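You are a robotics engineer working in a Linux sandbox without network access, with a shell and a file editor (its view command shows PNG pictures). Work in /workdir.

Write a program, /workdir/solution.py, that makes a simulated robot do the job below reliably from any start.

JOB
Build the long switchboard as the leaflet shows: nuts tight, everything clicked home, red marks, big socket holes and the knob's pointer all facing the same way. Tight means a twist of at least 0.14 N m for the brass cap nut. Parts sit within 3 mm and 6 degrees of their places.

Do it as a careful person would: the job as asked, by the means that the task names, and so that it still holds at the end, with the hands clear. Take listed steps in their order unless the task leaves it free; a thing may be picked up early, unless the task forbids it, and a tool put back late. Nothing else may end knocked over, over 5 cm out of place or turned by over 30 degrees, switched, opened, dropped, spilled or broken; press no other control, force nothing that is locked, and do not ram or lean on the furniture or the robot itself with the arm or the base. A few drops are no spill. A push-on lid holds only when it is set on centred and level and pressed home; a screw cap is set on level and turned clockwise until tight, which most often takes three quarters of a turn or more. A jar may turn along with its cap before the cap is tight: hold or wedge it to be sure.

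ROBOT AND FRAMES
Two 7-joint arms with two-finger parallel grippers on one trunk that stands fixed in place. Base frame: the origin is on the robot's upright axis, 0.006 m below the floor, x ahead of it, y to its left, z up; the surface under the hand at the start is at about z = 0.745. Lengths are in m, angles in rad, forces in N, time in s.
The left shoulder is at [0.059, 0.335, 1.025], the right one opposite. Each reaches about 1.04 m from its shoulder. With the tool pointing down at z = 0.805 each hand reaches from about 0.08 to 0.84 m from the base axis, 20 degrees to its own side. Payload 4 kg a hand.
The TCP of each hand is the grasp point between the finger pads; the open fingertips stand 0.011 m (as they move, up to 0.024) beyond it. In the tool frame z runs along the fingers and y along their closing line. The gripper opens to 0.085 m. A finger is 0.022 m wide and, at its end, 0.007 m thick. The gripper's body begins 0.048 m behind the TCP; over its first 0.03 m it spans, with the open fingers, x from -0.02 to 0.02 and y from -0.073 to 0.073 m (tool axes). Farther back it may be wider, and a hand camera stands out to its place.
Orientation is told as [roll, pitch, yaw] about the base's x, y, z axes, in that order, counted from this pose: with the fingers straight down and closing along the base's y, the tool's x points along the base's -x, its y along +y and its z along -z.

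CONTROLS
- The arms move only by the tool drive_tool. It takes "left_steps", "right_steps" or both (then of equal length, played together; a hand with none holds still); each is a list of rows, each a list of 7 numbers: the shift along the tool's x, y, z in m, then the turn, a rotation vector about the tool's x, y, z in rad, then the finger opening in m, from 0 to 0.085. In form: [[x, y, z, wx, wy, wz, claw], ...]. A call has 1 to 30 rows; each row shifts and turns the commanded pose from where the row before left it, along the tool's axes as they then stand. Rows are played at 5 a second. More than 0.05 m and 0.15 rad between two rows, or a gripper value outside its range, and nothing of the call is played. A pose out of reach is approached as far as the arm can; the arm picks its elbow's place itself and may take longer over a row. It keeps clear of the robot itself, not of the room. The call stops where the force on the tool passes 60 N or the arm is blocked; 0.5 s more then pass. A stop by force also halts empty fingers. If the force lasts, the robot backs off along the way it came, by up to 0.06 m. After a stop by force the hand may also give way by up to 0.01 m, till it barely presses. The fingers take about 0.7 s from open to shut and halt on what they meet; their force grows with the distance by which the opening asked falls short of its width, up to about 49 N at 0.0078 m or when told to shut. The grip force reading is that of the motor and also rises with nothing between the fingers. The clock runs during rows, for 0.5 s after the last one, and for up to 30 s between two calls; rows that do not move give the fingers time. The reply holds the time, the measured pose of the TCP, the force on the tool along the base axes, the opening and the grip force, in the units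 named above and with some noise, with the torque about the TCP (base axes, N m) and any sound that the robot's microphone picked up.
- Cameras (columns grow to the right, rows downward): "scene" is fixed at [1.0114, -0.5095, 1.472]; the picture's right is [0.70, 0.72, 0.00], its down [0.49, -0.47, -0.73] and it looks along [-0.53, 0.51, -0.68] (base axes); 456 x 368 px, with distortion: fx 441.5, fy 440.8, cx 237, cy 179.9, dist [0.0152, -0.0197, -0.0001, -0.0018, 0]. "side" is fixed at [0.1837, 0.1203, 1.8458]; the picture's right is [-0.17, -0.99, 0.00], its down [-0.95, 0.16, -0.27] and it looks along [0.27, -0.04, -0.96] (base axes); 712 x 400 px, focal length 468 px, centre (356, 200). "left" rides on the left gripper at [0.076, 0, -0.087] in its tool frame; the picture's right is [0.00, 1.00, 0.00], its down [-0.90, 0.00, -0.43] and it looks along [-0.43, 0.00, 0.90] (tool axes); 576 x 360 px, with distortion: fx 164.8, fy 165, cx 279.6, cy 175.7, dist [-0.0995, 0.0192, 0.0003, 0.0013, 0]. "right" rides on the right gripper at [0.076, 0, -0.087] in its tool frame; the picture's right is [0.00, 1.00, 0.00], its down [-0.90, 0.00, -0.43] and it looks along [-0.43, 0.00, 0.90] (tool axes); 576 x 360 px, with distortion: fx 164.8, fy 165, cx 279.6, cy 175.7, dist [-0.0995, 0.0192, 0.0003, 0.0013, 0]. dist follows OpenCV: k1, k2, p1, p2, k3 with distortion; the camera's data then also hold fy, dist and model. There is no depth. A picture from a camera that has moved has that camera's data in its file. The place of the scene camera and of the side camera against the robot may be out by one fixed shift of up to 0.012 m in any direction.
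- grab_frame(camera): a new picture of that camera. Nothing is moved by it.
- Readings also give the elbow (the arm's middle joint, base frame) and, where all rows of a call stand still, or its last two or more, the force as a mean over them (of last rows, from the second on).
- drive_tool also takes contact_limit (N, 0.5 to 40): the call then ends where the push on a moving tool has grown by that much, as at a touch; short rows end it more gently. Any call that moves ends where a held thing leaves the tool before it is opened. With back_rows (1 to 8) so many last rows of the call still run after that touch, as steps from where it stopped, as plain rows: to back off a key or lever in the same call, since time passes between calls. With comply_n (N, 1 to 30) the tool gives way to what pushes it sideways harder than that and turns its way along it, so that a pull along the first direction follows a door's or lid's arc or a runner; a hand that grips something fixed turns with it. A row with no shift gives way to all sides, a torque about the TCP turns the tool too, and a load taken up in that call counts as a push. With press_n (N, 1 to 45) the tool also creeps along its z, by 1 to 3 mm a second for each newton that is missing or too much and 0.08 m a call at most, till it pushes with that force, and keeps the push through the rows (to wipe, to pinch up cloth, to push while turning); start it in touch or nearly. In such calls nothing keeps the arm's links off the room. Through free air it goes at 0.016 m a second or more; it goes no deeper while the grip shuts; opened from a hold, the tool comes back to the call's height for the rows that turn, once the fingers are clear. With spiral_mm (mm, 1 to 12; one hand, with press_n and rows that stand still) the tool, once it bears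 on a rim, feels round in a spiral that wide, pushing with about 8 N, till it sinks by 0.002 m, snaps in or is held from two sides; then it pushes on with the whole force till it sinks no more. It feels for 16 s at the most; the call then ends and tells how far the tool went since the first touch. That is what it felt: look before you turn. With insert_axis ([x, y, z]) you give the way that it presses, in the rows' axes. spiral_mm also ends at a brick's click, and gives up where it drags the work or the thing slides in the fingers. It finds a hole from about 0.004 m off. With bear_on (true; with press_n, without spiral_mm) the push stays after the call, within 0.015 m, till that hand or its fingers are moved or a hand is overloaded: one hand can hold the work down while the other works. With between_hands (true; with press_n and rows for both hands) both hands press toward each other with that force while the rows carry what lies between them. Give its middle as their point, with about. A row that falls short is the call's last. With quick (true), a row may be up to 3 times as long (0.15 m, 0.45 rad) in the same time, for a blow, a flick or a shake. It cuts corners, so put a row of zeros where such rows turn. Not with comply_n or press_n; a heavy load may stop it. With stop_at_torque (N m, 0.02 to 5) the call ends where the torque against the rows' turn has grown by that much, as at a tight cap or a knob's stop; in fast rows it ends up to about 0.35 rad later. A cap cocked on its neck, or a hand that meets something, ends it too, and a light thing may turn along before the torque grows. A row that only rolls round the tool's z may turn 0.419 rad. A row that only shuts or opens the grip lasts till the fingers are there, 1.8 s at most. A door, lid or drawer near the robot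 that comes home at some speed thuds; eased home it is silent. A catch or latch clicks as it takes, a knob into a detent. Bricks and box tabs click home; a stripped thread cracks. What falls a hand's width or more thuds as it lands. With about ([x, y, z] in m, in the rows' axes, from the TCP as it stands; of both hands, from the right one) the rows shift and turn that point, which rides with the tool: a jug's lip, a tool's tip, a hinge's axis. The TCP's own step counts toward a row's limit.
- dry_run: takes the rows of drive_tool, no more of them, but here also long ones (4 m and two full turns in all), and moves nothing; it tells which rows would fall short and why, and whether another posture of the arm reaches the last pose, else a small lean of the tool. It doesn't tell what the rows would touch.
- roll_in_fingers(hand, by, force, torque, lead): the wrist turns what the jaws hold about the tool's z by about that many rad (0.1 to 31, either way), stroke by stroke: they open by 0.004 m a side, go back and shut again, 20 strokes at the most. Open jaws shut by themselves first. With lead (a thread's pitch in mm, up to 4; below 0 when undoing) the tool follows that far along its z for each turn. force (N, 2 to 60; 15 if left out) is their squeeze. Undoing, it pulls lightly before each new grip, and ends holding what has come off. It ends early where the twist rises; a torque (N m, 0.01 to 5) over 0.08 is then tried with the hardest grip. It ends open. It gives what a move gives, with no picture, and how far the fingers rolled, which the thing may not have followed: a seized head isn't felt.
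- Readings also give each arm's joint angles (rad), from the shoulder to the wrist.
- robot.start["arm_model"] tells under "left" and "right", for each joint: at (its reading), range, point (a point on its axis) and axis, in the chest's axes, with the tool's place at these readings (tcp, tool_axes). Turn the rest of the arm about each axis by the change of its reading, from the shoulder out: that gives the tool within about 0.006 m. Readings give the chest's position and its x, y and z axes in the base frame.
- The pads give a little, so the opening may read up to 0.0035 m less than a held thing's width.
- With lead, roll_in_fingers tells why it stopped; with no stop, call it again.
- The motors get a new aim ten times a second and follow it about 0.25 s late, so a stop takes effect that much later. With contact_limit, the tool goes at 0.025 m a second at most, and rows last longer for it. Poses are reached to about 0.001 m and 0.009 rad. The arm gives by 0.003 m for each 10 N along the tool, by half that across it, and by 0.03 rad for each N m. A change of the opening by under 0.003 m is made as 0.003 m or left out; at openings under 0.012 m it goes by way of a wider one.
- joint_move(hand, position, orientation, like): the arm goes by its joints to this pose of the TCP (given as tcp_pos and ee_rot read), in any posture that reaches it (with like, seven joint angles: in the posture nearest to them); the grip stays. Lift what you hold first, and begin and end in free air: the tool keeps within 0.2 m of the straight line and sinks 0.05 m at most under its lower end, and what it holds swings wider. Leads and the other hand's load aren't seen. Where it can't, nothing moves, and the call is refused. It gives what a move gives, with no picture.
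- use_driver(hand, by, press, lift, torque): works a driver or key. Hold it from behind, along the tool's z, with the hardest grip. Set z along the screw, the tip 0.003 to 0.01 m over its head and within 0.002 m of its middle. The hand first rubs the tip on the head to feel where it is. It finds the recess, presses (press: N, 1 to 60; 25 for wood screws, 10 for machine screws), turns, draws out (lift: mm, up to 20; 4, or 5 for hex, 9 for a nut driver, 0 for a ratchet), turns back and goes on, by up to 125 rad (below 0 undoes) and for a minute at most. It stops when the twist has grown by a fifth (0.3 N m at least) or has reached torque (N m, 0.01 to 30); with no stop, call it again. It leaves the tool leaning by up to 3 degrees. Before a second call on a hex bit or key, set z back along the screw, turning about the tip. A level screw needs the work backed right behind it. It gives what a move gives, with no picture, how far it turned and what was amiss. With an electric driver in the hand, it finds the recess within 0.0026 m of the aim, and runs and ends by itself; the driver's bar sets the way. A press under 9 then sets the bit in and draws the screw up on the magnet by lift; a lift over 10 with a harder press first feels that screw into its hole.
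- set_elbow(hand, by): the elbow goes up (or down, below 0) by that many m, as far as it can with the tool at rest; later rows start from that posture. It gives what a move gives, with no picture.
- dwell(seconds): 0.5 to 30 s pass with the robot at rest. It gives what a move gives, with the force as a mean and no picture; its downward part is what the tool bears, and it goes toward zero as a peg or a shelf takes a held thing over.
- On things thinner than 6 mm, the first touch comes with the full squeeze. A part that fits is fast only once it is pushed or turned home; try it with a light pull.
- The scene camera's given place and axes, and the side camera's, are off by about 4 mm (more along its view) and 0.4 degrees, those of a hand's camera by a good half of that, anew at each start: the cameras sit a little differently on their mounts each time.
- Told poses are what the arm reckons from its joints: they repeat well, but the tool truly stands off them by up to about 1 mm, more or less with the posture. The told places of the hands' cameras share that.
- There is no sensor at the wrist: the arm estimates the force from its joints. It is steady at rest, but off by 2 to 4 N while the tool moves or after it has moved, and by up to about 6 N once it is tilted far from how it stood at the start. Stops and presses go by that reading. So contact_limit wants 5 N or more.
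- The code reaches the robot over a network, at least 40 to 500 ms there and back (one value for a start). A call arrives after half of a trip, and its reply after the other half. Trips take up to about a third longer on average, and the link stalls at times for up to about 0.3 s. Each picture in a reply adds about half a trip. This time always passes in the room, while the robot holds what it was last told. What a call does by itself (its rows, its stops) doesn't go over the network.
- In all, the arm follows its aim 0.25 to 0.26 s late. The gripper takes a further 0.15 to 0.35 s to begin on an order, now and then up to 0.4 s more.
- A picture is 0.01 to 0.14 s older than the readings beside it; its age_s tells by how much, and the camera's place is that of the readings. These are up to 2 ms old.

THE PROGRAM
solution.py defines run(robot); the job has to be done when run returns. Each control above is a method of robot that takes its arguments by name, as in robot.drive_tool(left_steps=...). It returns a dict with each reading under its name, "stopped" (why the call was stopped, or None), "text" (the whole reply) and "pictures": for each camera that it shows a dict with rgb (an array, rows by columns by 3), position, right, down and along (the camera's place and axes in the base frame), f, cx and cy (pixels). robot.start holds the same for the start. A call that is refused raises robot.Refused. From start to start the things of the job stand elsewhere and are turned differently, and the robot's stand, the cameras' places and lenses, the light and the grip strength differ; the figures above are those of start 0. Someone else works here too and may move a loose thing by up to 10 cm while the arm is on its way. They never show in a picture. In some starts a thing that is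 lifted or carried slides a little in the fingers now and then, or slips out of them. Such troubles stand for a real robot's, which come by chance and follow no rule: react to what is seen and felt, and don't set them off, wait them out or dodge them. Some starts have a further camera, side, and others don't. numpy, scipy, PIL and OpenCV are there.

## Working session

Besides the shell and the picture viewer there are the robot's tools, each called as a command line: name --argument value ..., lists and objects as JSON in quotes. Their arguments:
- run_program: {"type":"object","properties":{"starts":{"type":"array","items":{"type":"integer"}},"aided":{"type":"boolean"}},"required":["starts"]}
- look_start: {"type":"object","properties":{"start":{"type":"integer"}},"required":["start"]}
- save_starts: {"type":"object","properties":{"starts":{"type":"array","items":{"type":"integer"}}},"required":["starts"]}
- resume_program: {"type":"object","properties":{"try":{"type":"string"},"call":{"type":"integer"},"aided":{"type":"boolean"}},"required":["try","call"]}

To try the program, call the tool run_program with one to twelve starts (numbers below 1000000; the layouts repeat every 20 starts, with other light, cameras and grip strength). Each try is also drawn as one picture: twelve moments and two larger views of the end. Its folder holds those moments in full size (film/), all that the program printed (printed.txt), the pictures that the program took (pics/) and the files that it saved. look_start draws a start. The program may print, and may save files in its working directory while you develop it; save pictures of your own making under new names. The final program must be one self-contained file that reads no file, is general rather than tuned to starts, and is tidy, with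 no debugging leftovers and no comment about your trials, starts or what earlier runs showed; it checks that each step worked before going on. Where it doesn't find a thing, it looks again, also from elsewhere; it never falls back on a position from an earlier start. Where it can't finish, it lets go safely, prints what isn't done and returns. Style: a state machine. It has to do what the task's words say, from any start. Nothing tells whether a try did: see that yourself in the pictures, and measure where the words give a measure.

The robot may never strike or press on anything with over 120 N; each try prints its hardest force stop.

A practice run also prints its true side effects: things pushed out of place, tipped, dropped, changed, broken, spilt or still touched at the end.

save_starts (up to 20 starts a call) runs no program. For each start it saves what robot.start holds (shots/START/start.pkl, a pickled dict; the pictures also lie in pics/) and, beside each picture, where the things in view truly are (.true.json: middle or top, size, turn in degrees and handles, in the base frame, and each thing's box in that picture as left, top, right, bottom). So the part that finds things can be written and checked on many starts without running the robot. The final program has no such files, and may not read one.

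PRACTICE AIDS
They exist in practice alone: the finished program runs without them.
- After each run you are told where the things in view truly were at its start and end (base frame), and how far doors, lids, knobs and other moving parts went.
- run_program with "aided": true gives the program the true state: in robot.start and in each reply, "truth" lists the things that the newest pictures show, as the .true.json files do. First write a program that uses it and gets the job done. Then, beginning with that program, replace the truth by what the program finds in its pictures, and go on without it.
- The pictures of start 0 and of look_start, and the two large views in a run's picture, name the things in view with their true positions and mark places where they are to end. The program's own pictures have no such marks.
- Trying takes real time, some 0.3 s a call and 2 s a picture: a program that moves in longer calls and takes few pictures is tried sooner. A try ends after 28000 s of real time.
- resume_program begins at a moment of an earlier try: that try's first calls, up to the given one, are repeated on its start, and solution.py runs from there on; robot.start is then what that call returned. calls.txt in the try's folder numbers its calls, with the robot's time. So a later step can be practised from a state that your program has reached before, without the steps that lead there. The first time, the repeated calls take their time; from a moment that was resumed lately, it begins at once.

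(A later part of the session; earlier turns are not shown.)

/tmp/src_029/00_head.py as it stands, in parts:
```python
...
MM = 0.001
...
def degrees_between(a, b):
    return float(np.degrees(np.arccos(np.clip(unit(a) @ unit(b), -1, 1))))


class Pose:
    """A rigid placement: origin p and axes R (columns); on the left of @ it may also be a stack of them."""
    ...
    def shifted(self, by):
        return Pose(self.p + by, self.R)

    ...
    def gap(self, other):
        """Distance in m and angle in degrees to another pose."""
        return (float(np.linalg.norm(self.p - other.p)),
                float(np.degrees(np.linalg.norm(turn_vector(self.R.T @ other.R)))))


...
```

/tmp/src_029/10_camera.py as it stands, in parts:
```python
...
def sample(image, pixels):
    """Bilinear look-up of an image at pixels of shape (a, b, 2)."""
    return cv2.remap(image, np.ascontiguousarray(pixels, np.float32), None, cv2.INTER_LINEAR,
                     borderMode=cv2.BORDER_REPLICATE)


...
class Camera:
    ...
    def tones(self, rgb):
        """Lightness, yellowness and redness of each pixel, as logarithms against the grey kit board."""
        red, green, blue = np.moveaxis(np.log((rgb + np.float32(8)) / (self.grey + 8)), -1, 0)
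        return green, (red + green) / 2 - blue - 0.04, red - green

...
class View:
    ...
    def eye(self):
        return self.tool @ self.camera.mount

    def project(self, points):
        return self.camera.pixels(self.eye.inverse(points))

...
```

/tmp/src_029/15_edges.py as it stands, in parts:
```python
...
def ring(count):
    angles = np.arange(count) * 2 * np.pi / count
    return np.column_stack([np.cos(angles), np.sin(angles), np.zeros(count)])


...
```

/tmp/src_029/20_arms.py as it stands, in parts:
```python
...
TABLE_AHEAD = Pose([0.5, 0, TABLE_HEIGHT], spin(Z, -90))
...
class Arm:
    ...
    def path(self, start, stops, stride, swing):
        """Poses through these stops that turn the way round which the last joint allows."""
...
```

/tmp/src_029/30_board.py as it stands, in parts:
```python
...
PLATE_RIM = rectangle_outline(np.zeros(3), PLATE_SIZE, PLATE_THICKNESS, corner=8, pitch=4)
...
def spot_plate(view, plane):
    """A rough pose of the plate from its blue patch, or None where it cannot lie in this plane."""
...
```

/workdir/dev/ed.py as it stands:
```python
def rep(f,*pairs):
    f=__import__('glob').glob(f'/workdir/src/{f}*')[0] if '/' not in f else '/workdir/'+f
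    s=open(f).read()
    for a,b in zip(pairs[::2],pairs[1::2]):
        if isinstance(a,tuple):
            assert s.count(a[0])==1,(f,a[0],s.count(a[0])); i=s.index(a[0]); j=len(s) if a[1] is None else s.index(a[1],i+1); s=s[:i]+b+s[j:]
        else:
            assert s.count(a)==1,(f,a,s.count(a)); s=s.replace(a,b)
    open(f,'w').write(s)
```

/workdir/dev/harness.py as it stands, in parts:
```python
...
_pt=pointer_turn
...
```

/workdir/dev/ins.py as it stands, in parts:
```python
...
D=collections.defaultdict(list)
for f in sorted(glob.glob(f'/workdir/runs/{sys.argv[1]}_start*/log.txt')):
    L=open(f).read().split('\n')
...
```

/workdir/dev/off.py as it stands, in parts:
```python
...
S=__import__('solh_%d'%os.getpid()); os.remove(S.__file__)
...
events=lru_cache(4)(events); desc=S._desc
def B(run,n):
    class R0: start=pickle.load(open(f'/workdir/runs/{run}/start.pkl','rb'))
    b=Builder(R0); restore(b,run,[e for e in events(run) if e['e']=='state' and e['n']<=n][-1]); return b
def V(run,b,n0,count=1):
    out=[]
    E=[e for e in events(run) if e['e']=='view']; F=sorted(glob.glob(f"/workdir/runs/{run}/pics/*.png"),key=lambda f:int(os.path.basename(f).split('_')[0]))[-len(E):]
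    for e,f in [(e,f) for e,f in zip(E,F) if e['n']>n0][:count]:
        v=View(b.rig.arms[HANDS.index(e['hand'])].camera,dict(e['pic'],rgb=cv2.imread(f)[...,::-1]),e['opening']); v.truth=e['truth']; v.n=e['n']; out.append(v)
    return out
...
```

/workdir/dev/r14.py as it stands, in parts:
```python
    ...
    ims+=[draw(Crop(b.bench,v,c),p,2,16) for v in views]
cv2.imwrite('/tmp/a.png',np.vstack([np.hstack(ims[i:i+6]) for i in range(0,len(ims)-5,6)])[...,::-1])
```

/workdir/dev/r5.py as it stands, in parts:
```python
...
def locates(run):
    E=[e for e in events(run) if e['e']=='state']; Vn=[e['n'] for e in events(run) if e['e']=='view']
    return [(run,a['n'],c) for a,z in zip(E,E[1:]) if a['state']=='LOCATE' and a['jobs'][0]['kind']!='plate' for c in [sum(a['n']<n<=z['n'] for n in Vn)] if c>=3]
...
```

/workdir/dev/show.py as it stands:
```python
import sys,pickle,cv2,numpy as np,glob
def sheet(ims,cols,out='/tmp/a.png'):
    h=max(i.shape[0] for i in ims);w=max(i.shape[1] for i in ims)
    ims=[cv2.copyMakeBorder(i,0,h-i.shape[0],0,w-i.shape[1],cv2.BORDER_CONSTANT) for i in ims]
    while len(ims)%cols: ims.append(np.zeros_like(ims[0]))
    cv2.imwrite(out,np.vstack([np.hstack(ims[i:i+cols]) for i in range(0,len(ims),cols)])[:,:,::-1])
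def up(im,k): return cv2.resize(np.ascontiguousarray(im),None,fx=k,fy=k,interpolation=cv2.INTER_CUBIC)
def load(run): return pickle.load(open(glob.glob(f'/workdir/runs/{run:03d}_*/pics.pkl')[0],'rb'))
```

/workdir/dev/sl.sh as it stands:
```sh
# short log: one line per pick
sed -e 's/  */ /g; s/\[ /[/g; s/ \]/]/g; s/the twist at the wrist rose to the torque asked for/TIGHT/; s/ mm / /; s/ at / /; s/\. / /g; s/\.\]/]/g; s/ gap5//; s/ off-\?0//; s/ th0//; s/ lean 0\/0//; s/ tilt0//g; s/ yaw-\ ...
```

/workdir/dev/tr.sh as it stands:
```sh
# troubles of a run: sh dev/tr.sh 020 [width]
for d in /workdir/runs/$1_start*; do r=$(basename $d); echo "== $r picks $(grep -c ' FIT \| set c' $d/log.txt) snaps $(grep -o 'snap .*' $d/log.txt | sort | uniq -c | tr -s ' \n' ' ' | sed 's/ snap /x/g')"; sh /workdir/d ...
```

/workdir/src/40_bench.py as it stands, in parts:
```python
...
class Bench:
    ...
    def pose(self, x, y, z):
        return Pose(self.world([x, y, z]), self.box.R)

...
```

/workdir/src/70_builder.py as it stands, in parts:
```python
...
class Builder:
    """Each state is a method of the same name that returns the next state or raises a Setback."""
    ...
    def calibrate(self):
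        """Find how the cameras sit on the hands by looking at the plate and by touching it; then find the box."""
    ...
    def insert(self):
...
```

run_program --starts '[21,23,25,28,30,33,37,38]' --aided true

```text
start 21: the program ran to its end; ended at 467 s after 301 calls; force stops 0; side effects: none; picture: runs/030_start21/film.png
truly, at the start (base frame, m): long cover plate middle [0.44, 0.041, 0.768], turned -85.0 degrees; brass cap nut middle [0.412, -0.316, 0.76], turned 81.0 degrees; brass cap nut middle [0.491, -0.239, 0.76], turned -96.0 degrees; clip-in socket middle [0.565, -0.171, 0.765], turned -85.0 degrees; clip-in socket middle [0.665, -0.258, 0.759], turned 28.0 degrees; clip-in switch middle [0.511, 0.423, 0.767], turned -85.0 degrees; clip-in switch middle [0.611, 0.34, 0.754], turned 166.0 degrees; clip-in switch middle [0.523, 0.364, 0.766], turned -165.0 degrees; clip-in switch middle [0.525, 0.267, 0.767], turned -85.0 degrees; clip-in switch middle [0.328, 0.128, 0.754], turned 177.0 degrees; fuse holder middle [0.465, 0.299, 0.764], turned -164.0 degrees; pilot lamp module middle [0.313, 0.394, 0.754], turned 114.0 degrees; fan speed module middle [0.579, -0.318, 0.772], turned -85.0 degrees; fuse carrier middle [0.456, -0.174, 0.76], turned 172.0 degrees; fan speed knob middle [0.672, -0.35, 0.75], turned -30.0 degrees; long varnished back box middle [0.545, 0.051, 0.782], turned -85.0 degrees
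truly, at the end (base frame, m): long cover plate middle [0.546, 0.052, 0.799], turned -85.0 degrees; brass cap nut middle [0.413, -0.316, 0.76], turned 81.0 degrees; brass cap nut middle [0.491, -0.238, 0.76], turned -96.0 degrees; clip-in socket middle [0.565, -0.17, 0.765], turned -85.0 degrees; clip-in socket middle [0.665, -0.258, 0.759], turned 28.0 degrees; clip-in switch middle [0.511, 0.423, 0.767], turned -85.0 degrees; clip-in switch middle [0.611, 0.34, 0.754], turned 166.0 degrees; clip-in switch middle [0.523, 0.364, 0.766], turned -164.0 degrees; clip-in switch middle [0.525, 0.267, 0.767], turned -85.0 degrees; clip-in switch middle [0.328, 0.128, 0.754], turned 177.0 degrees; fuse holder middle [0.466, 0.3, 0.764], turned -164.0 degrees; pilot lamp module middle [0.313, 0.394, 0.754], turned 114.0 degrees; fan speed module middle [0.556, -0.067, 0.801], turned -85.0 degrees; fuse carrier middle [0.456, -0.174, 0.76], turned 172.0 degrees; fan speed knob middle [0.556, -0.067, 0.813], turned -84.0 degrees; yellow link plug middle [0.558, 0.57, 0.747], turned 115.0 degrees
fan at +124 mm, INSERT: it did not enter its seat
The switchboard is built.

start 23: the program ran to its end; ended at 335 s after 230 calls; force stops 0; side effects: none; picture: runs/030_start23/film.png
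truly, at the start (base frame, m): long cover plate middle [0.393, 0.05, 0.771], turned -88.0 degrees; brass cap nut middle [0.302, -0.331, 0.752], turned 56.0 degrees; brass cap nut middle [0.365, -0.302, 0.763], turned -136.0 degrees; clip-in socket middle [0.504, -0.166, 0.768], turned -88.0 degrees; clip-in socket middle [0.587, -0.341, 0.761], turned 104.0 degrees; clip-in switch middle [0.485, 0.421, 0.769], turned -88.0 degrees; clip-in switch middle [0.528, 0.386, 0.768], turned -109.0 degrees; clip-in switch middle [0.578, 0.296, 0.754], turned 27.0 degrees; clip-in switch middle [0.49, 0.267, 0.769], turned -88.0 degrees; clip-in switch middle [0.565, 0.483, 0.756], turned -14.0 degrees; fuse holder middle [0.504, 0.513, 0.755], turned -166.0 degrees; pilot lamp module middle [0.297, 0.22, 0.756], turned 162.0 degrees; fan speed module middle [0.416, -0.368, 0.761], turned -2.0 degrees; fuse carrier middle [0.29, -0.034, 0.752], turned 144.0 degrees; fan speed knob middle [0.421, -0.3, 0.764], turned -63.0 degrees; long varnished back box middle [0.497, 0.053, 0.784], turned -88.0 degrees
truly, at the end (base frame, m): long cover plate middle [0.498, 0.052, 0.801], turned -88.0 degrees; brass cap nut middle [0.302, -0.331, 0.752], turned 56.0 degrees; brass cap nut middle [0.365, -0.302, 0.763], turned -136.0 degrees; clip-in socket middle [0.505, -0.166, 0.768], turned -88.0 degrees; clip-in socket middle [0.588, -0.341, 0.761], turned 103.0 degrees; clip-in switch middle [0.485, 0.421, 0.769], turned -88.0 degrees; clip-in switch middle [0.528, 0.386, 0.768], turned -109.0 degrees; clip-in switch middle [0.578, 0.296, 0.754], turned 27.0 degrees; clip-in switch middle [0.49, 0.268, 0.769], turned -88.0 degrees; clip-in switch middle [0.565, 0.483, 0.756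], turned -14.0 degrees; fuse holder middle [0.504, 0.513, 0.755], turned -166.0 degrees; pilot lamp module middle [0.297, 0.22, 0.756], turned 162.0 degrees; fan speed module middle [0.501, -0.066, 0.803], turned -88.0 degrees; fuse carrier middle [0.29, -0.034, 0.752], turned 144.0 degrees; fan speed knob middle [0.501, -0.066, 0.815], turned -88.0 degrees; yellow link plug middle [0.466, 0.594, 0.75], turned 102.0 degrees
The switchboard is built.

start 25: the program ran to its end; ended at 406 s after 280 calls; force stops 0; side effects: none; picture: runs/030_start25/film.png
truly, at the start (base frame, m): long cover plate middle [0.465, 0.073, 0.775], turned -89.0 degrees; brass cap nut middle [0.671, -0.202, 0.755], turned -59.0 degrees; brass cap nut middle [0.574, -0.231, 0.767], turned 4.0 degrees; clip-in socket middle [0.623, -0.143, 0.771], turned -105.0 degrees; clip-in socket middle [0.628, -0.345, 0.759], turned 102.0 degrees; clip-in switch middle [0.563, 0.446, 0.773], turned -89.0 degrees; clip-in switch middle [0.564, 0.395, 0.773], turned 91.0 degrees; clip-in switch middle [0.645, 0.446, 0.76], turned -151.0 degrees; clip-in switch middle [0.619, 0.348, 0.771], turned -119.0 degrees; clip-in switch middle [0.42, 0.379, 0.771], turned -3.0 degrees; fuse holder middle [0.343, 0.222, 0.759], turned 2.0 degrees; pilot lamp module middle [0.452, 0.53, 0.76], turned 11.0 degrees; fan speed module middle [0.452, -0.324, 0.776], turned -27.0 degrees; fuse carrier middle [0.398, -0.149, 0.767], turned -131.0 degrees; fan speed knob middle [0.381, -0.193, 0.761], turned 83.0 degrees; long varnished back box middle [0.57, 0.076, 0.788], turned -89.0 degrees
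truly, at the end (base frame, m): long cover plate middle [0.571, 0.075, 0.805], turned -89.0 degrees; brass cap nut middle [0.671, -0.202, 0.755], turned -59.0 degrees; brass cap nut middle [0.575, -0.231, 0.767], turned 4.0 degrees; clip-in socket middle [0.623, -0.143, 0.771], turned -105.0 degrees; clip-in socket middle [0.628, -0.345, 0.759], turned 102.0 degrees; clip-in switch middle [0.563, 0.447, 0.773], turned -89.0 degrees; clip-in switch middle [0.564, 0.395, 0.773], turned 91.0 degrees; clip-in switch middle [0.645, 0.446, 0.76], turned -151.0 degrees; clip-in switch middle [0.619, 0.348, 0.771], turned -119.0 degrees; clip-in switch middle [0.42, 0.379, 0.771], turned -3.0 degrees; fuse holder middle [0.343, 0.222, 0.759], turned 2.0 degrees; pilot lamp module middle [0.452, 0.53, 0.76], turned 11.0 degrees; fan speed module middle [0.573, -0.044, 0.807], turned -89.0 degrees; fuse carrier middle [0.398, -0.149, 0.767], turned -129.0 degrees; fan speed knob middle [0.573, -0.044, 0.819], turned -89.0 degrees; yellow link plug middle [0.555, 0.583, 0.754], turned 118.0 degrees
The switchboard is built.

start 28: the program ran to its end; ended at 443 s after 222 calls; force stops 0; side effects: none; picture: runs/030_start28/film.png
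truly, at the start (base frame, m): long cover plate middle [0.614, -0.009, 0.763], turned -83.0 degrees; brass cap nut middle [0.675, -0.379, 0.755], turned -179.0 degrees; brass cap nut middle [0.697, -0.324, 0.755], turned 43.0 degrees; clip-in socket middle [0.746, -0.218, 0.761], turned -83.0 degrees; clip-in socket middle [0.853, -0.356, 0.747], turned 60.0 degrees; clip-in switch middle [0.765, 0.315, 0.749], turned 96.0 degrees; clip-in switch middle [0.682, 0.324, 0.762], turned 97.0 degrees; clip-in switch middle [0.75, 0.237, 0.76], turned 137.0 degrees; clip-in switch middle [0.763, 0.386, 0.749], turned -177.0 degrees; clip-in switch middle [0.481, 0.417, 0.746], turned -100.0 degrees; fuse holder middle [0.499, 0.206, 0.747], turned -2.0 degrees; pilot lamp module middle [0.617, 0.298, 0.761], turned 25.0 degrees; fan speed module middle [0.763, -0.365, 0.767], turned -83.0 degrees; fuse carrier middle [0.708, -0.43, 0.744], turned -39.0 degrees; fan speed knob middle [0.591, -0.388, 0.756], turned -84.0 degrees; switchboard kit board middle [0.661, -0.003, 0.752], turned -83.0 degrees
truly, at the end (base frame, m): long cover plate middle [0.721, 0.004, 0.794], turned -83.0 degrees; brass cap nut middle [0.675, -0.379, 0.755], turned -179.0 degrees; brass cap nut middle [0.697, -0.324, 0.755], turned 43.0 degrees; clip-in socket middle [0.746, -0.218, 0.761], turned -83.0 degrees; clip-in socket middle [0.853, -0.356, 0.747], turned 60.0 degrees; clip-in switch middle [0.765, 0.315, 0.749], turned 96.0 degrees; clip-in switch middle [0.682, 0.324, 0.762], turned 97.0 degrees; clip-in switch middle [0.75, 0.237, 0.76], turned 137.0 degrees; clip-in switch middle [0.763, 0.386, 0.749], turned -177.0 degrees; clip-in switch middle [0.481, 0.417, 0.746],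 turned -100.0 degrees; fuse holder middle [0.499, 0.206, 0.747], turned -2.0 degrees; pilot lamp module middle [0.617, 0.298, 0.761], turned 25.0 degrees; fan speed module middle [0.735, -0.115, 0.796], turned -83.0 degrees; fuse carrier middle [0.708, -0.43, 0.744], turned -39.0 degrees; fan speed knob middle [0.735, -0.115, 0.808], turned -83.0 degrees; yellow link plug middle [0.696, 0.575, 0.742], turned 138.0 degrees
The switchboard is built.

start 30: the program ran to its end; ended at 416 s after 234 calls; force stops 0; side effects: none; picture: runs/030_start30/film.png
truly, at the start (base frame, m): long cover plate middle [0.609, 0.005, 0.761], turned -84.0 degrees; brass cap nut middle [0.614, -0.32, 0.753], turned -50.0 degrees; brass cap nut middle [0.543, -0.364, 0.741], turned -165.0 degrees; clip-in socket middle [0.739, -0.21, 0.758], turned -84.0 degrees; clip-in socket middle [0.841, -0.346, 0.745], turned 35.0 degrees; clip-in switch middle [0.772, 0.363, 0.754], turned 95.0 degrees; clip-in switch middle [0.683, 0.364, 0.759], turned 99.0 degrees; clip-in switch middle [0.775, 0.225, 0.746], turned -158.0 degrees; clip-in switch middle [0.692, 0.271, 0.759], turned -105.0 degrees; clip-in switch middle [0.581, 0.327, 0.759], turned -41.0 degrees; fuse holder middle [0.671, 0.472, 0.745], turned -11.0 degrees; pilot lamp module middle [0.754, 0.445, 0.746], turned 76.0 degrees; fan speed module middle [0.753, -0.36, 0.764], turned -84.0 degrees; fuse carrier middle [0.515, -0.009, 0.741], turned 158.0 degrees; fan speed knob middle [0.653, -0.399, 0.754], turned 71.0 degrees; switchboard kit board middle [0.657, 0.009, 0.749], turned -84.0 degrees
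truly, at the end (base frame, m): long cover plate middle [0.719, 0.014, 0.792], turned -84.0 degrees; brass cap nut middle [0.614, -0.319, 0.753], turned -50.0 degrees; brass cap nut middle [0.543, -0.364, 0.741], turned -165.0 degrees; clip-in socket middle [0.739, -0.21, 0.758], turned -84.0 degrees; clip-in socket middle [0.841, -0.346, 0.745], turned 35.0 degrees; clip-in switch middle [0.772, 0.363, 0.754], turned 95.0 degrees; clip-in switch middle [0.683, 0.364, 0.759], turned 99.0 degrees; clip-in switch middle [0.775, 0.225, 0.746], turned -158.0 degrees; clip-in switch middle [0.692, 0.271, 0.759], turned -105.0 degrees; clip-in switch middle [0.581, 0.327, 0.759], turned -41.0 degrees; fuse holder middle [0.671, 0.472, 0.745], turned -11.0 degrees; pilot lamp module middle [0.754, 0.445, 0.746], turned 76.0 degrees; fan speed module middle [0.731, -0.107, 0.794], turned -84.0 degrees; fuse carrier middle [0.515, -0.009, 0.741], turned 158.0 degrees; fan speed knob middle [0.731, -0.107, 0.807], turned -81.0 degrees; yellow link plug middle [0.673, 0.569, 0.739], turned 137.0 degrees
The switchboard is built.

start 33: the program ran to its end; ended at 417 s after 304 calls; force stops 0; side effects: none; picture: runs/030_start33/film.png
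truly, at the start (base frame, m): long cover plate middle [0.468, -0.116, 0.775], turned -97.0 degrees; brass cap nut middle [0.624, -0.455, 0.757], turned 12.0 degrees; brass cap nut middle [0.48, -0.394, 0.767], turned 67.0 degrees; clip-in socket middle [0.547, -0.349, 0.772], turned -97.0 degrees; clip-in socket middle [0.328, -0.478, 0.759], turned 77.0 degrees; clip-in switch middle [0.716, 0.224, 0.76], turned -93.0 degrees; clip-in switch middle [0.611, 0.19, 0.774], turned 83.0 degrees; clip-in switch middle [0.605, 0.138, 0.774], turned -97.0 degrees; clip-in switch middle [0.677, 0.06, 0.76], turned 12.0 degrees; clip-in switch middle [0.56, 0.313, 0.76], turned -82.0 degrees; fuse holder middle [0.459, 0.334, 0.759], turned -61.0 degrees; pilot lamp module middle [0.397, 0.128, 0.758], turned 17.0 degrees; fan speed module middle [0.621, -0.397, 0.765], turned -98.0 degrees; fuse carrier middle [0.351, -0.204, 0.756], turned -28.0 degrees; fan speed knob middle [0.434, -0.486, 0.768], turned 111.0 degrees; long varnished back box middle [0.573, -0.129, 0.789], turned -97.0 degrees
truly, at the end (base frame, m): long cover plate middle [0.574, -0.129, 0.805], turned -97.0 degrees; brass cap nut middle [0.624, -0.455, 0.757], turned 12.0 degrees; brass cap nut middle [0.481, -0.394, 0.767], turned 67.0 degrees; clip-in socket middle [0.547, -0.349, 0.772], turned -97.0 degrees; clip-in socket middle [0.328, -0.478, 0.759], turned 77.0 degrees; clip-in switch middle [0.716, 0.224, 0.76], turned -93.0 degrees; clip-in switch middle [0.611, 0.19, 0.774], turned 83.0 degrees; clip-in switch middle [0.605, 0.138, 0.774], turned -97.0 degrees; clip-in switch middle [0.677, 0.06, 0.76], turned 12.0 degrees; clip-in switch middle [0.56, 0.313, 0.76], turned -82.0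 degrees; fuse holder middle [0.459, 0.334, 0.759], turned -61.0 degrees; pilot lamp module middle [0.397, 0.128, 0.758], turned 17.0 degrees; fan speed module middle [0.56, -0.247, 0.808], turned -97.0 degrees; fuse carrier middle [0.351, -0.204, 0.756], turned -28.0 degrees; fan speed knob middle [0.56, -0.247, 0.82], turned -97.0 degrees; yellow link plug middle [0.481, -0.658, 0.754], turned 34.0 degrees
The switchboard is built.

start 37: the program ran to its end; ended at 340 s after 224 calls; force stops 0; side effects: none; picture: runs/030_start37/film.png
truly, at the start (base frame, m): long cover plate middle [0.468, -0.098, 0.77], turned -94.0 degrees; brass cap nut middle [0.473, -0.519, 0.75], turned 110.0 degrees; brass cap nut middle [0.394, -0.409, 0.762], turned 53.0 degrees; clip-in socket middle [0.559, -0.328, 0.767], turned -94.0 degrees; clip-in socket middle [0.446, -0.335, 0.765], turned -29.0 degrees; clip-in switch middle [0.59, 0.131, 0.768], turned 52.0 degrees; clip-in switch middle [0.679, 0.261, 0.755], turned 120.0 degrees; clip-in switch middle [0.673, 0.186, 0.755], turned 41.0 degrees; clip-in switch middle [0.652, -0.102, 0.755], turned -149.0 degrees; clip-in switch middle [0.485, 0.328, 0.755], turned 81.0 degrees; fuse holder middle [0.405, 0.34, 0.753], turned -161.0 degrees; pilot lamp module middle [0.599, 0.333, 0.755], turned -63.0 degrees; fan speed module middle [0.55, -0.475, 0.773], turned -94.0 degrees; fuse carrier middle [0.586, -0.542, 0.75], turned 58.0 degrees; fan speed knob middle [0.655, -0.35, 0.751], turned -83.0 degrees; long varnished back box middle [0.574, -0.105, 0.784], turned -94.0 degrees
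truly, at the end (base frame, m): long cover plate middle [0.575, -0.104, 0.8], turned -94.0 degrees; brass cap nut middle [0.473, -0.519, 0.75], turned 110.0 degrees; brass cap nut middle [0.394, -0.409, 0.762], turned 53.0 degrees; clip-in socket middle [0.56, -0.328, 0.767], turned -94.0 degrees; clip-in socket middle [0.446, -0.335, 0.765], turned -29.0 degrees; clip-in switch middle [0.59, 0.131, 0.768], turned 52.0 degrees; clip-in switch middle [0.679, 0.261, 0.755], turned 120.0 degrees; clip-in switch middle [0.673, 0.186, 0.755], turned 41.0 degrees; clip-in switch middle [0.652, -0.102, 0.755], turned -149.0 degrees; clip-in switch middle [0.485, 0.328, 0.755], turned 81.0 degrees; fuse holder middle [0.405, 0.34, 0.753], turned -161.0 degrees; pilot lamp module middle [0.599, 0.333, 0.755], turned -63.0 degrees; fan speed module middle [0.567, -0.224, 0.803], turned -94.0 degrees; fuse carrier middle [0.586, -0.542, 0.75], turned 58.0 degrees; fan speed knob middle [0.567, -0.224, 0.815], turned -93.0 degrees; yellow link plug middle [0.559, -0.594, 0.749], turned 36.0 degrees
The switchboard is built.

start 38: the program ran to its end; ended at 327 s after 220 calls; force stops 0; side effects: none; picture: runs/030_start38/film.png
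truly, at the start (base frame, m): long cover plate middle [0.371, -0.024, 0.766], turned -89.0 degrees; brass cap nut middle [0.55, -0.272, 0.747], turned -4.0 degrees; brass cap nut middle [0.533, -0.32, 0.758], turned -77.0 degrees; clip-in socket middle [0.478, -0.242, 0.763], turned -89.0 degrees; clip-in socket middle [0.406, -0.419, 0.761], turned -35.0 degrees; clip-in switch middle [0.472, 0.346, 0.764], turned -89.0 degrees; clip-in switch middle [0.569, 0.329, 0.751], turned 73.0 degrees; clip-in switch middle [0.534, 0.256, 0.763], turned 85.0 degrees; clip-in switch middle [0.473, 0.192, 0.764], turned -89.0 degrees; clip-in switch middle [0.327, 0.28, 0.763], turned 86.0 degrees; fuse holder middle [0.464, 0.447, 0.75], turned 180.0 degrees; pilot lamp module middle [0.407, 0.431, 0.751], turned -148.0 degrees; fan speed module middle [0.574, -0.432, 0.756], turned -176.0 degrees; fuse carrier middle [0.304, -0.081, 0.758], turned -177.0 degrees; fan speed knob middle [0.52, -0.359, 0.759], turned 22.0 degrees; switchboard leaflet middle [0.71, -0.098, 0.874], turned -101.0 degrees
truly, at the end (base frame, m): long cover plate middle [0.476, -0.023, 0.796], turned -90.0 degrees; brass cap nut middle [0.55, -0.272, 0.747], turned -4.0 degrees; brass cap nut middle [0.533, -0.32, 0.758], turned -77.0 degrees; clip-in socket middle [0.478, -0.242, 0.763], turned -89.0 degrees; clip-in socket middle [0.406, -0.419, 0.761], turned -35.0 degrees; clip-in switch middle [0.472, 0.346, 0.764], turned -89.0 degrees; clip-in switch middle [0.569, 0.329, 0.751], turned 73.0 degrees; clip-in switch middle [0.534, 0.256, 0.763], turned 85.0 degrees; clip-in switch middle [0.474, 0.192, 0.764], turned -89.0 degrees; clip-in switch middle [0.327, 0.28, 0.763], turned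 86.0 degrees; fuse holder middle [0.464, 0.447, 0.75], turned 180.0 degrees; pilot lamp module middle [0.407, 0.431, 0.751], turned -148.0 degrees; fan speed module middle [0.477, -0.141, 0.798], turned -90.0 degrees; fuse carrier middle [0.304, -0.081, 0.758], turned -177.0 degrees; fan speed knob middle [0.477, -0.141, 0.81], turned -89.0 degrees; yellow link plug middle [0.512, 0.519, 0.745], turned 91.0 degrees
The switchboard is built.
```

```bash
cd /workdir && for d in runs/030_start*; do r=$(basename $d); echo "== $r"; sh dev/sl.sh $r | grep 'pointer\|!!' | sed 's/|hold <[^>]*>//; s/^[^|]*FIT/FIT/' | cut -c1-330; done
```

```text
== 030_start21
@103 176s fan +124 !! not found
FIT c3 w53 d4 <IS clip-in socket[0 0.3 5.9]>|in 14.9 s14.5 14.4 s14.3 15.6 s14.4 15.0|!! INSERT @146 it did not enter its seat
@162 291s fan +124 !! not found
FIT c1 w25 d4 lean 0/1 <[-0.6 -0.4 -0.6] yaw1>|in 1.2|touch 1.5|snap 25|pointer 6.4 true 7 dz 12|touch 0.5|repress clicked False|pointer 1.1 true 1 dz 12
== 030_start23
FIT c1 w24 d4 <[0.3 0.8 -0.5]>|in 11.6 s1.5|touch 2.0|snap 25|pointer 4.4 true 4 dz 12|touch 0.8|repress clicked False|pointer 0.3 true 0 dz 12
== 030_start25
@141 238s knob +124 !! not found
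FIT c1 w25 d4 lean 0/1 <[-0.9 1.9 -0.4]>|in 1.1|touch 0.5|snap 35|pointer 10.2 true 10 dz 12|touch -0.6|repress clicked False|pointer 0.6 true 0 dz 12
== 030_start28
FIT c2 w25 d4 th8 lean 7/8 <[-0.2 0 -1] yaw1>|in 0.4|touch 1.9|snap 35|pointer 5.9 true 6 dz 12|touch 1.0|repress clicked False|pointer 0.3 true 0 dz 12
== 030_start30
FIT c3 w25 d4 th8 lean 7/8 <[0.2 0.1 -0.4] yaw1>|in 11.1 s0.7|touch 1.6|snap 35|pointer 7.8 true 11 dz 13|touch 0.4|repress clicked False|pointer 1.6 true 3 dz 13
== 030_start33
@141 212s knob +124 !! not found
@185 272s knob +124 !! not found
@201 296s knob +124 !! not found
FIT c0 w25 d4 lean 0/1 <[0.7 0.7 -0.7] yaw1>|in 1.2|touch 1.6|snap 35|pointer -24.6 true -25 dz 12|touch 0.5|repress clicked False|pointer -0.3 true 0 dz 12
== 030_start37
FIT c0 w25 d4 <[0.8 0.9 0] yaw1>|in 0.7|touch 0.9|snap 25|pointer 12.7 true 13 dz 12|touch -0.3|repress clicked False|pointer 0.5 true 1 dz 12
== 030_start38
FIT c3 w24 off6 d4 <[-0.1 0 -1] yaw1>|in 10.5 s0.2|touch 1.9|snap 25|pointer 12.7 true 13 dz 12|touch 0.5|repress clicked False|pointer 0.1 true 1 dz 12
```

```bash
cd /workdir/dev && cat > k5.py <<'EOF'
from off import *
rows=[]
for d in sorted(glob.glob(f'/workdir/runs/{sys.argv[1]}_start*')):
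    run=os.path.basename(d); E=events(run); st=[e for e in E if e.get('state')=='POINT']
    if not st: continue
    b=B(run,st[0]['n']); vs=V(run,b,st[0]['n'],6); knob=replace(b.plan.part,pose=b.plate@Pose(np.array([123.75,0,22])*MM*b.scale))
    xs,ys=np.meshgrid(np.linspace(-16,16,110),np.linspace(16,-16,110)); G=knob.pose(np.dstack([xs,ys,0*xs])*MM)
    rows.append(np.hstack([sample(v.rgb,v.project(G)) for v in vs]))
    spokes=knob.pose(ring(120)[:,None]*np.linspace(4,11,15)[:,None]*knob.shape.size)
    red=np.mean([v.camera.tones(sample(v.rgb,v.project(spokes)))[2] for v in vs[:3]],(0,2))
    T=lambda v:(lambda T:T['fan speed knob']['yaw']-T['long cover plate']['yaw'])({t['name']:t for t in v.truth})
    print(run,'contrast %.2f'%(red.max()-np.median(red)),[round(S._pt([v],knob) or 99,1) for v in vs],[round(S._pt(vs[i:i+3],knob),1) for i in (0,3)],T(vs[2]),T(vs[5]),[round(degrees_between(v.eye.p-knob.pose.p,Z)) for v in vs[:3]])
cv2.imwrite('/tmp/a.png',np.vstack([np.hstack(rows[i:i+2]) for i in range(0,len(rows)-1,2)])[...,::-1])
EOF
python k5.py 030
```

```text
030_start21 contrast 0.53 [6.9, 6.5, 5.9, 1.5, 0.9, 0.8] [6.4, 1.1] 7.0 1.0 [35, 34, 32]
030_start23 contrast 0.32 [4.6, 4.5, 4.3, 0.0, -0.3, 1.1] [4.4, 0.3] 4.0 0.0 [34, 33, 33]
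030_start25 contrast 0.48 [10.7, 9.6, 10.4, 0.8, 1.1, -0.2] [10.2, 0.6] 10.0 0.0 [34, 34, 32]
030_start28 contrast 0.31 [5.9, 4.6, 7.1, 0.3, 0.1, 0.4] [5.9, 0.3] 6.0 0.0 [13, 53, 41]
030_start30 contrast 0.26 [4.8, 7.8, 7.8, 1.8, 1.8, -1.2] [7.8, 1.6] 11.0 3.0 [42, 29, 27]
030_start33 contrast 0.34 [-24.6, -24.5, -24.8, 0.7, 0.5, -2.3] [-24.6, -0.3] -25.0 0.0 [33, 34, 32]
030_start37 contrast 0.58 [13.3, 12.9, 11.8, 1.2, 0.6, -0.3] [12.7, 0.5] 13.0 1.0 [34, 33, 31]
030_start38 contrast 0.35 [13.0, 13.1, 11.9, 0.1, 0.6, -0.4] [12.7, 0.1] 13.0 1.0 [33, 33, 33]
```

View /tmp/a.png

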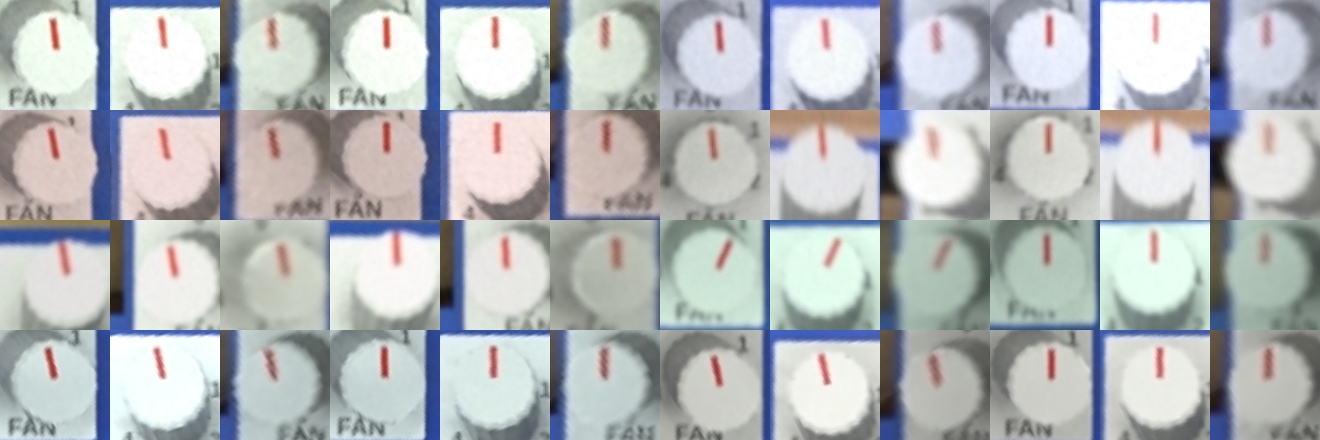

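```bash
cd /workdir/dev && cat > /tmp/e3.py <<'EOF'
import sys; sys.path.insert(0,'/workdir/dev')
from ed import rep
rep('45','np.linspace(-4, 4, 33), np.linspace(3.5, 11.5, 33))','np.linspace(-9, 9, 73), np.linspace(3.5, 11.5, 33))',
'''            green = sample(np.float32(view.rgb[..., 1]), pixels)
''','''            rgb = sample(np.float32(view.rgb), pixels)
            first = view.camera.tones(rgb)[2][:, 16:-16].mean(0).argmax()
            green = rgb[:, first:first + 33, 1]
''','np.average(xs, 1, line)','np.average(xs[:, :33], 1, line)','''    for _ in range(3):
        found.pose''','''    for _ in range(5):
        found.pose''','< 0.05:\n        return None','< 0.08:\n        return None')
EOF
python /tmp/e3.py; python k5.py 030
cat > k6.py <<'EOF'
from r5 import *
jobs=[j for pat in sys.argv[1:] for run in sorted(glob.glob(f'/workdir/runs/{pat}_start*')) for j in locates(os.path.basename(run)) if [e for e in events(j[0]) if e['e']=='state' and e['n']==j[1]][-1]['jobs'][0]['kind']=='knob']
R=[r for r in Pool(2).map(one,jobs,4) if r and r['tilt']<10 and r['err']]
print([round(r['err'][1]) for r in R],np.std([r['err'][1] for r in R]))
EOF
python k6.py 023 025 028 030
```

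```text
030_start21 contrast 0.53 [6.9, 6.5, 5.9, 1.6, 0.9, 0.8] [6.4, 1.1] 7.0 1.0 [35, 34, 32]
030_start23 contrast 0.32 [4.4, 4.5, 4.6, 0.1, -0.4, 1.1] [4.5, 0.3] 4.0 0.0 [34, 33, 33]
030_start25 contrast 0.48 [10.8, 9.6, 10.4, 0.7, 1.1, -0.3] [10.3, 0.5] 10.0 0.0 [34, 34, 32]
030_start28 contrast 0.31 [5.9, 4.5, 7.1, 0.3, 0.1, 0.9] [5.9, 0.4] 6.0 0.0 [13, 53, 41]
030_start30 contrast 0.26 [9.4, 9.6, 9.6, 2.6, 3.2, 1.9] [9.5, 2.6] 11.0 3.0 [42, 29, 27]
030_start33 contrast 0.34 [-24.5, -24.5, -25.0, 0.7, 0.5, -2.3] [-24.7, -0.3] -25.0 0.0 [33, 34, 32]
030_start37 contrast 0.58 [13.3, 12.9, 11.8, 1.2, 0.6, -0.3] [12.7, 0.5] 13.0 1.0 [34, 33, 31]
030_start38 contrast 0.35 [13.0, 13.1, 12.2, 0.1, 0.6, -0.4] [12.7, 0.1] 13.0 1.0 [33, 33, 33]
[0, -1, 0, -1, 1, -1, 0, 1, 0, 1, 0, 1, 0, 0, -2, 0, 1, 0, 0, -1, 0, 0, 0, 0, 46, 0, 1, -1, 1, -1, 0, 1, 0, 1, -1, 1, -1, 0, -1, 1, 1, 0, 0, 0, 1, 1, 1] 6.672945946177128
```

```bash
cd /workdir/dev && head -8 ../runs/028_start12/log.txt | cut -c1-200; head -24 ../runs/028_start12/calls.log | cut -c1-120; cat > f1.py <<'EOF'
"""FIND_KIT offline over runs"""
from off import *
from multiprocessing import Pool
def load(run):
    E=events(run); st=[e for e in E if e['e']=='state']
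    if st[0]['state']!='FIND_KIT': return
    class R0: start=pickle.load(open(f'/workdir/runs/{run}/start.pkl','rb'))
    b=Builder(R0); cnt=sum(e['e']=='view' and e['n']<=st[1]['n'] for e in E); vs=V(run,b,0,cnt)
    fin=[e for e in st if e['state']=='SURVEY'][0]
    return b,(b.views+vs)[-4:],Pose(*fin['plate']),fin['scale'],cnt
def one(run):
    L=load(run)
    if not L: return
    b,vs,P,k,cnt=L
    G=[spot_plate(v,TABLE_AHEAD.shifted(Z*.028)) for v in vs]; g=next(filter(None,G))
    p,s,f=calibrate(vs,g,1.0,PLATE_RIM,(10,10,6,4,2))
    return run,cnt,[q and round(q.gap(P)[0]*1e3) for q in G],((p.p-P.p)*1e3).round(),round(s-k,3),round(f.share,2)
if __name__=='__main__':
    R=[r for r in Pool(2).map(one,[os.path.basename(d) for a in sys.argv[1:] for d in sorted(glob.glob(f'/workdir/runs/{a}_start*'))]) if r]
    print(len(R),'share',np.percentile([r[5] for r in R],[0,5,50,95])*100)
    for r in sorted(R,key=lambda r:-np.abs(r[3]).max())[:8]: print(*r)
    print('guess errs',sorted([next(g for g in r[2] if g is not None) for r in R])[-12:],'second',sorted([min([g for g in r[2][2:] if g is not None],default=999) for r in R])[-12:], 'extra looks',sum(r[1]>2 for r in R))
EOF
python f1.py 020 023 025 026 027 028 030
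```

```text
  !! CALIBRATE @4 the pictures of it do not agree
@4 46s CALIBRATE k1.273 missing None cpu 1 MB 111 
   touch 0.6
   touch 0.5
@40 122s CALIBRATE k0.972 missing 14 cpu 2 MB 124 
@82 151s SURVEY k0.972 missing 0 cpu 21 MB 210 
@113 180s plate at +0 mm [   0. -110.  -30.] t0 sc0 l FIT c3 w74 gap5 off0 d6 th0 lean 0/0 <[ 0.2  0.3 -0.6] yaw-0 tilt0>
   hold <[-0.9 -0.3 -0.2] yaw-0 tilt0>
1 2.6 set_e l 0 {'by': 0.3} [ 465.1  281.3 1012.7] [0. 0. 0.] w 0.0851 F [-0.6, 0.1, -1.5] q [-0.405, 0.353, -0.716, 1.6
2 6.2 drive l 14 {'quick': True} [402.6 297.7 965.4] [  0.2  -0.1 178.9] w 0.0851 F [0.1, -0.5, -0.8] q [0.916, 0.255, 1
2 6.2 drive r 14 {'quick': True} [ 392.6 -203.2  965.4] [  0.    0.  178.9] w 0.0851 F [0.4, 1.7, 1.2] q [1.187, 0.3, 1.
5 7.8 drive r 2  [ 392.7 -203.   965.5] [  0.   0. 179.] w 0.0851 F [0.3, 1.7, 1.1] q [1.187, 0.3, 1.052, 1.929, -0.297,
6 10.5 drive r 5 {'quick': True} [ 400.4 -519.7  965.3] [  0.    0.2 179.7] w 0.0851 F [1.7, 0.9, 0.9] q [0.258, 0.4, 1.
7 12.8 drive l 8 {'quick': True} [509.9 128.5 833.2] [ -0.1   0.  -91.5] w 0.0851 F [-1.1, 3.0, -1.2] q [1.101, 1.04, 1.
9 15.7 set_e l 0 {'by': 0.3} [510.7 129.2 833.7] [ -0.1  -0.1 -91.4] w 0.0851 F [-1.0, 0.7, -0.5] q [0.651, 0.686, 0.375
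10 17.7 drive l 3 {'quick': True} [547.6 -11.8 833.4] [  0.3   0.3 -91.2] w 0.0851 F [-1.3, 0.4, -1.3] q [0.803, 0.885, 
12 21.4 drive l 10 {'quick': True} [453.6 102.4 874.5] [ 30.2   0.1 178.6] w 0.0851 F [-0.9, 2.2, -2.3] q [-0.45, 0.757,
14 24.4 drive l 10 {'quick': True} [487.1  -8.7 843.6] [ 0.   0.  88.6] w 0.0851 F [0.1, 0.6, -1.5] q [0.213, 0.949, -0.
16 26.9 set_e l 0 {'by': 0.3} [487.1  -8.7 843.4] [ 0.   0.  88.6] w 0.0851 F [-0.4, 1.5, -2.1] q [0.531, 0.77, -0.244, 
17 28.1 drive l 3  [486.7  -9.1 904.8] [ 0.   0.1 88.6] w 0.0851 F [-1.7, 1.9, -2.0] q [0.522, 0.695, -0.265, 1.347, 0.1
18 30.4 drive l 8 {'quick': True} [398.4 520.7 965.9] [   0.2    0.1 -179.8] w 0.0851 F [-1.4, -0.2, -0.4] q [-0.333, 0.
19 31.4 drive l 2 {'quick': True} [400.7 519.  964.7] [   0.    -0.1 -179.8] w 0.0851 F [0.1, -0.2, -1.4] q [-0.325, 0.2
20 35.5 drive r 8 {'quick': True} [506.  -39.8 834.3] [ 0.   0.3 88.7] w 0.0851 F [0.9, 2.0, 0.7] q [1.204, 1.096, 1.314
22 38.4 set_e r 0 {'by': 0.3} [506.2 -39.8 834.3] [-0.1  0.3 88.7] w 0.0851 F [1.2, -1.9, -0.5] q [0.822, 0.763, 0.422, 
23 39.8 drive r 3 {'quick': True} [549.3 100.3 834.3] [ 0.3  0.  88.7] w 0.0851 F [0.6, -1.4, -0.7] q [0.874, 1.028, 0.4
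25 43.5 drive r 10 {'quick': True} [452.   -9.8 874.5] [-30.1   0.  178.8] w 0.0851 F [1.3, 0.9, 2.6] q [-0.119, 0.705, 
27 46.5 drive r 10 {'quick': True} [489.7  99.7 843.3] [ -0.3   0.2 -91.4] w 0.0851 F [0.8, 1.6, -1.5] q [0.466, 1.007, 
29 48.1 drive r 3  [489.  100.  904.5] [ -0.3   0.2 -91.4] w 0.0851 F [1.4, -0.1, -1.4] q [0.476, 0.941, -0.757, 1.042, 
30 50.7 drive r 6 {'quick': True} [ 443.5 -224.4  936. ] [  -0.3    0.1 -137.8] w 0.0851 F [0.2, -0.3, -1.1] q [-0.267, 
31 52.0 drive r 3 {'quick': True} [ 426.3 -342.6  947.3] [  -0.2    0.  -154.6] w 0.0851 F [1.3, 0.7, -0.2] q [-0.569, 0
32 53.3 drive r 3 {'quick': True} [ 413.2 -431.   956.8] [  -0.2    0.  -167.4] w 0.0851 F [0.6, 1.0, -1.1] q [-0.745, 0
33 54.5 drive r 3 {'quick': True} [ 400.  -520.4  964.8] [ -0.1   0.  179.8] w 0.0851 F [0.9, 1.0, 0.4] q [-0.878, 0.321
61 share [ 89.  98. 100. 100.]
028_start12 2 [23, 6, 7, 7] [  1. -22. -25.] 0.094 0.89
026_start17 2 [4, 4, 8, 6] [ 0. -1.  6.] 0.001 1.0
028_start2 2 [2, 6, 4, 6] [ 1. -1. -6.] -0.0 1.0
020_start3 2 [4, 6, 3, 3] [0. 1. 5.] -0.001 1.0
023_start26 2 [2, 3, 8, 9] [-1. -1. -5.] 0.0 1.0
028_start9 2 [11, 9, 9, 13] [ 1. -0.  5.] -0.003 1.0
020_start10 2 [20, 14, 15, 17] [-1.  2. -4.] 0.009 0.98
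020_start9 2 [10, 8, 9, 12] [ 1. -0.  4.] 0.0 1.0
guess errs [11, 12, 12, 12, 13, 14, 14, 15, 20, 20, 20, 23] second [12, 12, 12, 13, 13, 13, 14, 14, 15, 15, 16, 16] extra looks 0
```

```bash
cd /workdir/dev && sed -i 's/g=next(filter(None,G))/g=likeliest_plate(vs,G,1.0)/' f1.py && time python f1.py 020 023 025 026 027 028 030
```

```text
61 share [ 72.  80.  98. 100.]
025_start53 2 [6, 4, 7, 4] [ -3. -31. -34.] 0.109 0.88
025_start43 2 [3, 5, 4, 4] [ -2. -25. -31.] 0.097 0.83
023_start37 2 [5, 6, 2, 7] [ -0. -23. -29.] 0.082 0.79
030_start37 2 [4, 6, 2, 7] [ -1. -23. -29.] 0.082 0.79
030_start25 2 [6, 7, 8, 8] [  3. -24. -27.] 0.087 0.88
020_start5 2 [3, 4, 3, 3] [  0.   6. -12.] 0.026 0.95
023_start5 2 [3, 5, 4, 4] [  0.   6. -12.] 0.026 0.95
023_start36 2 [2, 3, 3, 4] [-0.  4. -8.] 0.024 0.93
guess errs [11, 12, 12, 12, 13, 14, 14, 15, 20, 20, 20, 23] second [12, 12, 12, 13, 13, 13, 14, 14, 15, 15, 16, 16] extra looks 0
real	0m12.885s
user	0m23.702s
sys	0m0.150s
```

```bash
cd /workdir/dev && sed -i 's/g=likeliest_plate(vs,G,1.0)/H=list(filter(None,G)); g=eval(os.environ["G"])/' f1.py && for G in 'H[-1]' 'H[-2]' 'Pose(np.median(stacked(H).p,0),H[-1].R)' 'H[-1].shifted(Y*.012)' 'H[-1].shifted(-Y*.012)' 'H[-1].shifted(X*.01)'; do echo "$G"; G="$G" python f1.py 020 023 025 026 027 028 030 | head -4; done
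```

```text
H[-1]
61 share [ 93.  98. 100. 100.]
020_start1 2 [6, 16, 6, 26] [  0. -10. -12.] 0.042 0.93
028_start1 2 [6, 16, 6, 22] [ -1. -10. -12.] 0.043 0.93
026_start17 2 [4, 4, 8, 6] [ 0. -1.  6.] 0.001 1.0
H[-2]
61 share [ 97.  98. 100. 100.]
026_start17 2 [4, 4, 8, 6] [ 0. -1.  6.] 0.001 1.0
028_start2 2 [2, 6, 4, 6] [ 1. -1. -6.] -0.0 1.0
020_start3 2 [4, 6, 3, 3] [0. 1. 5.] -0.001 1.0
Pose(np.median(stacked(H).p,0),H[-1].R)
61 share [ 97.  98. 100. 100.]
026_start17 2 [4, 4, 8, 6] [ 0. -1.  6.] 0.001 1.0
028_start2 2 [2, 6, 4, 6] [ 1. -1. -6.] -0.0 1.0
020_start3 2 [4, 6, 3, 3] [0. 1. 5.] -0.001 0.99
H[-1].shifted(Y*.012)
61 share [ 95.  96. 100. 100.]
020_start5 2 [3, 4, 3, 3] [  0.   6. -11.] 0.024 0.96
023_start5 2 [3, 5, 4, 4] [  1.   6. -11.] 0.024 0.96
026_start5 2 [3, 4, 3, 3] [  0.   6. -11.] 0.025 0.96
H[-1].shifted(-Y*.012)
61 share [ 79.  89.  99. 100.]
020_start1 2 [6, 16, 6, 26] [  5. -44.   2.] -0.001 0.79
028_start1 2 [6, 16, 6, 22] [  0. -23. -31.] 0.105 0.88
023_start34 2 [9, 11, 13, 13] [ -3. -24. -28.] 0.087 0.89
H[-1].shifted(X*.01)
61 share [ 74.  96. 100. 100.]
028_start1 2 [6, 16, 6, 22] [ -1. -10. -14.] 0.045 0.89
020_start1 2 [6, 16, 6, 26] [  0. -10. -12.] 0.043 0.91
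020_start9 2 [10, 8, 9, 12] [10.  1.  7.] -0.0 0.74
```

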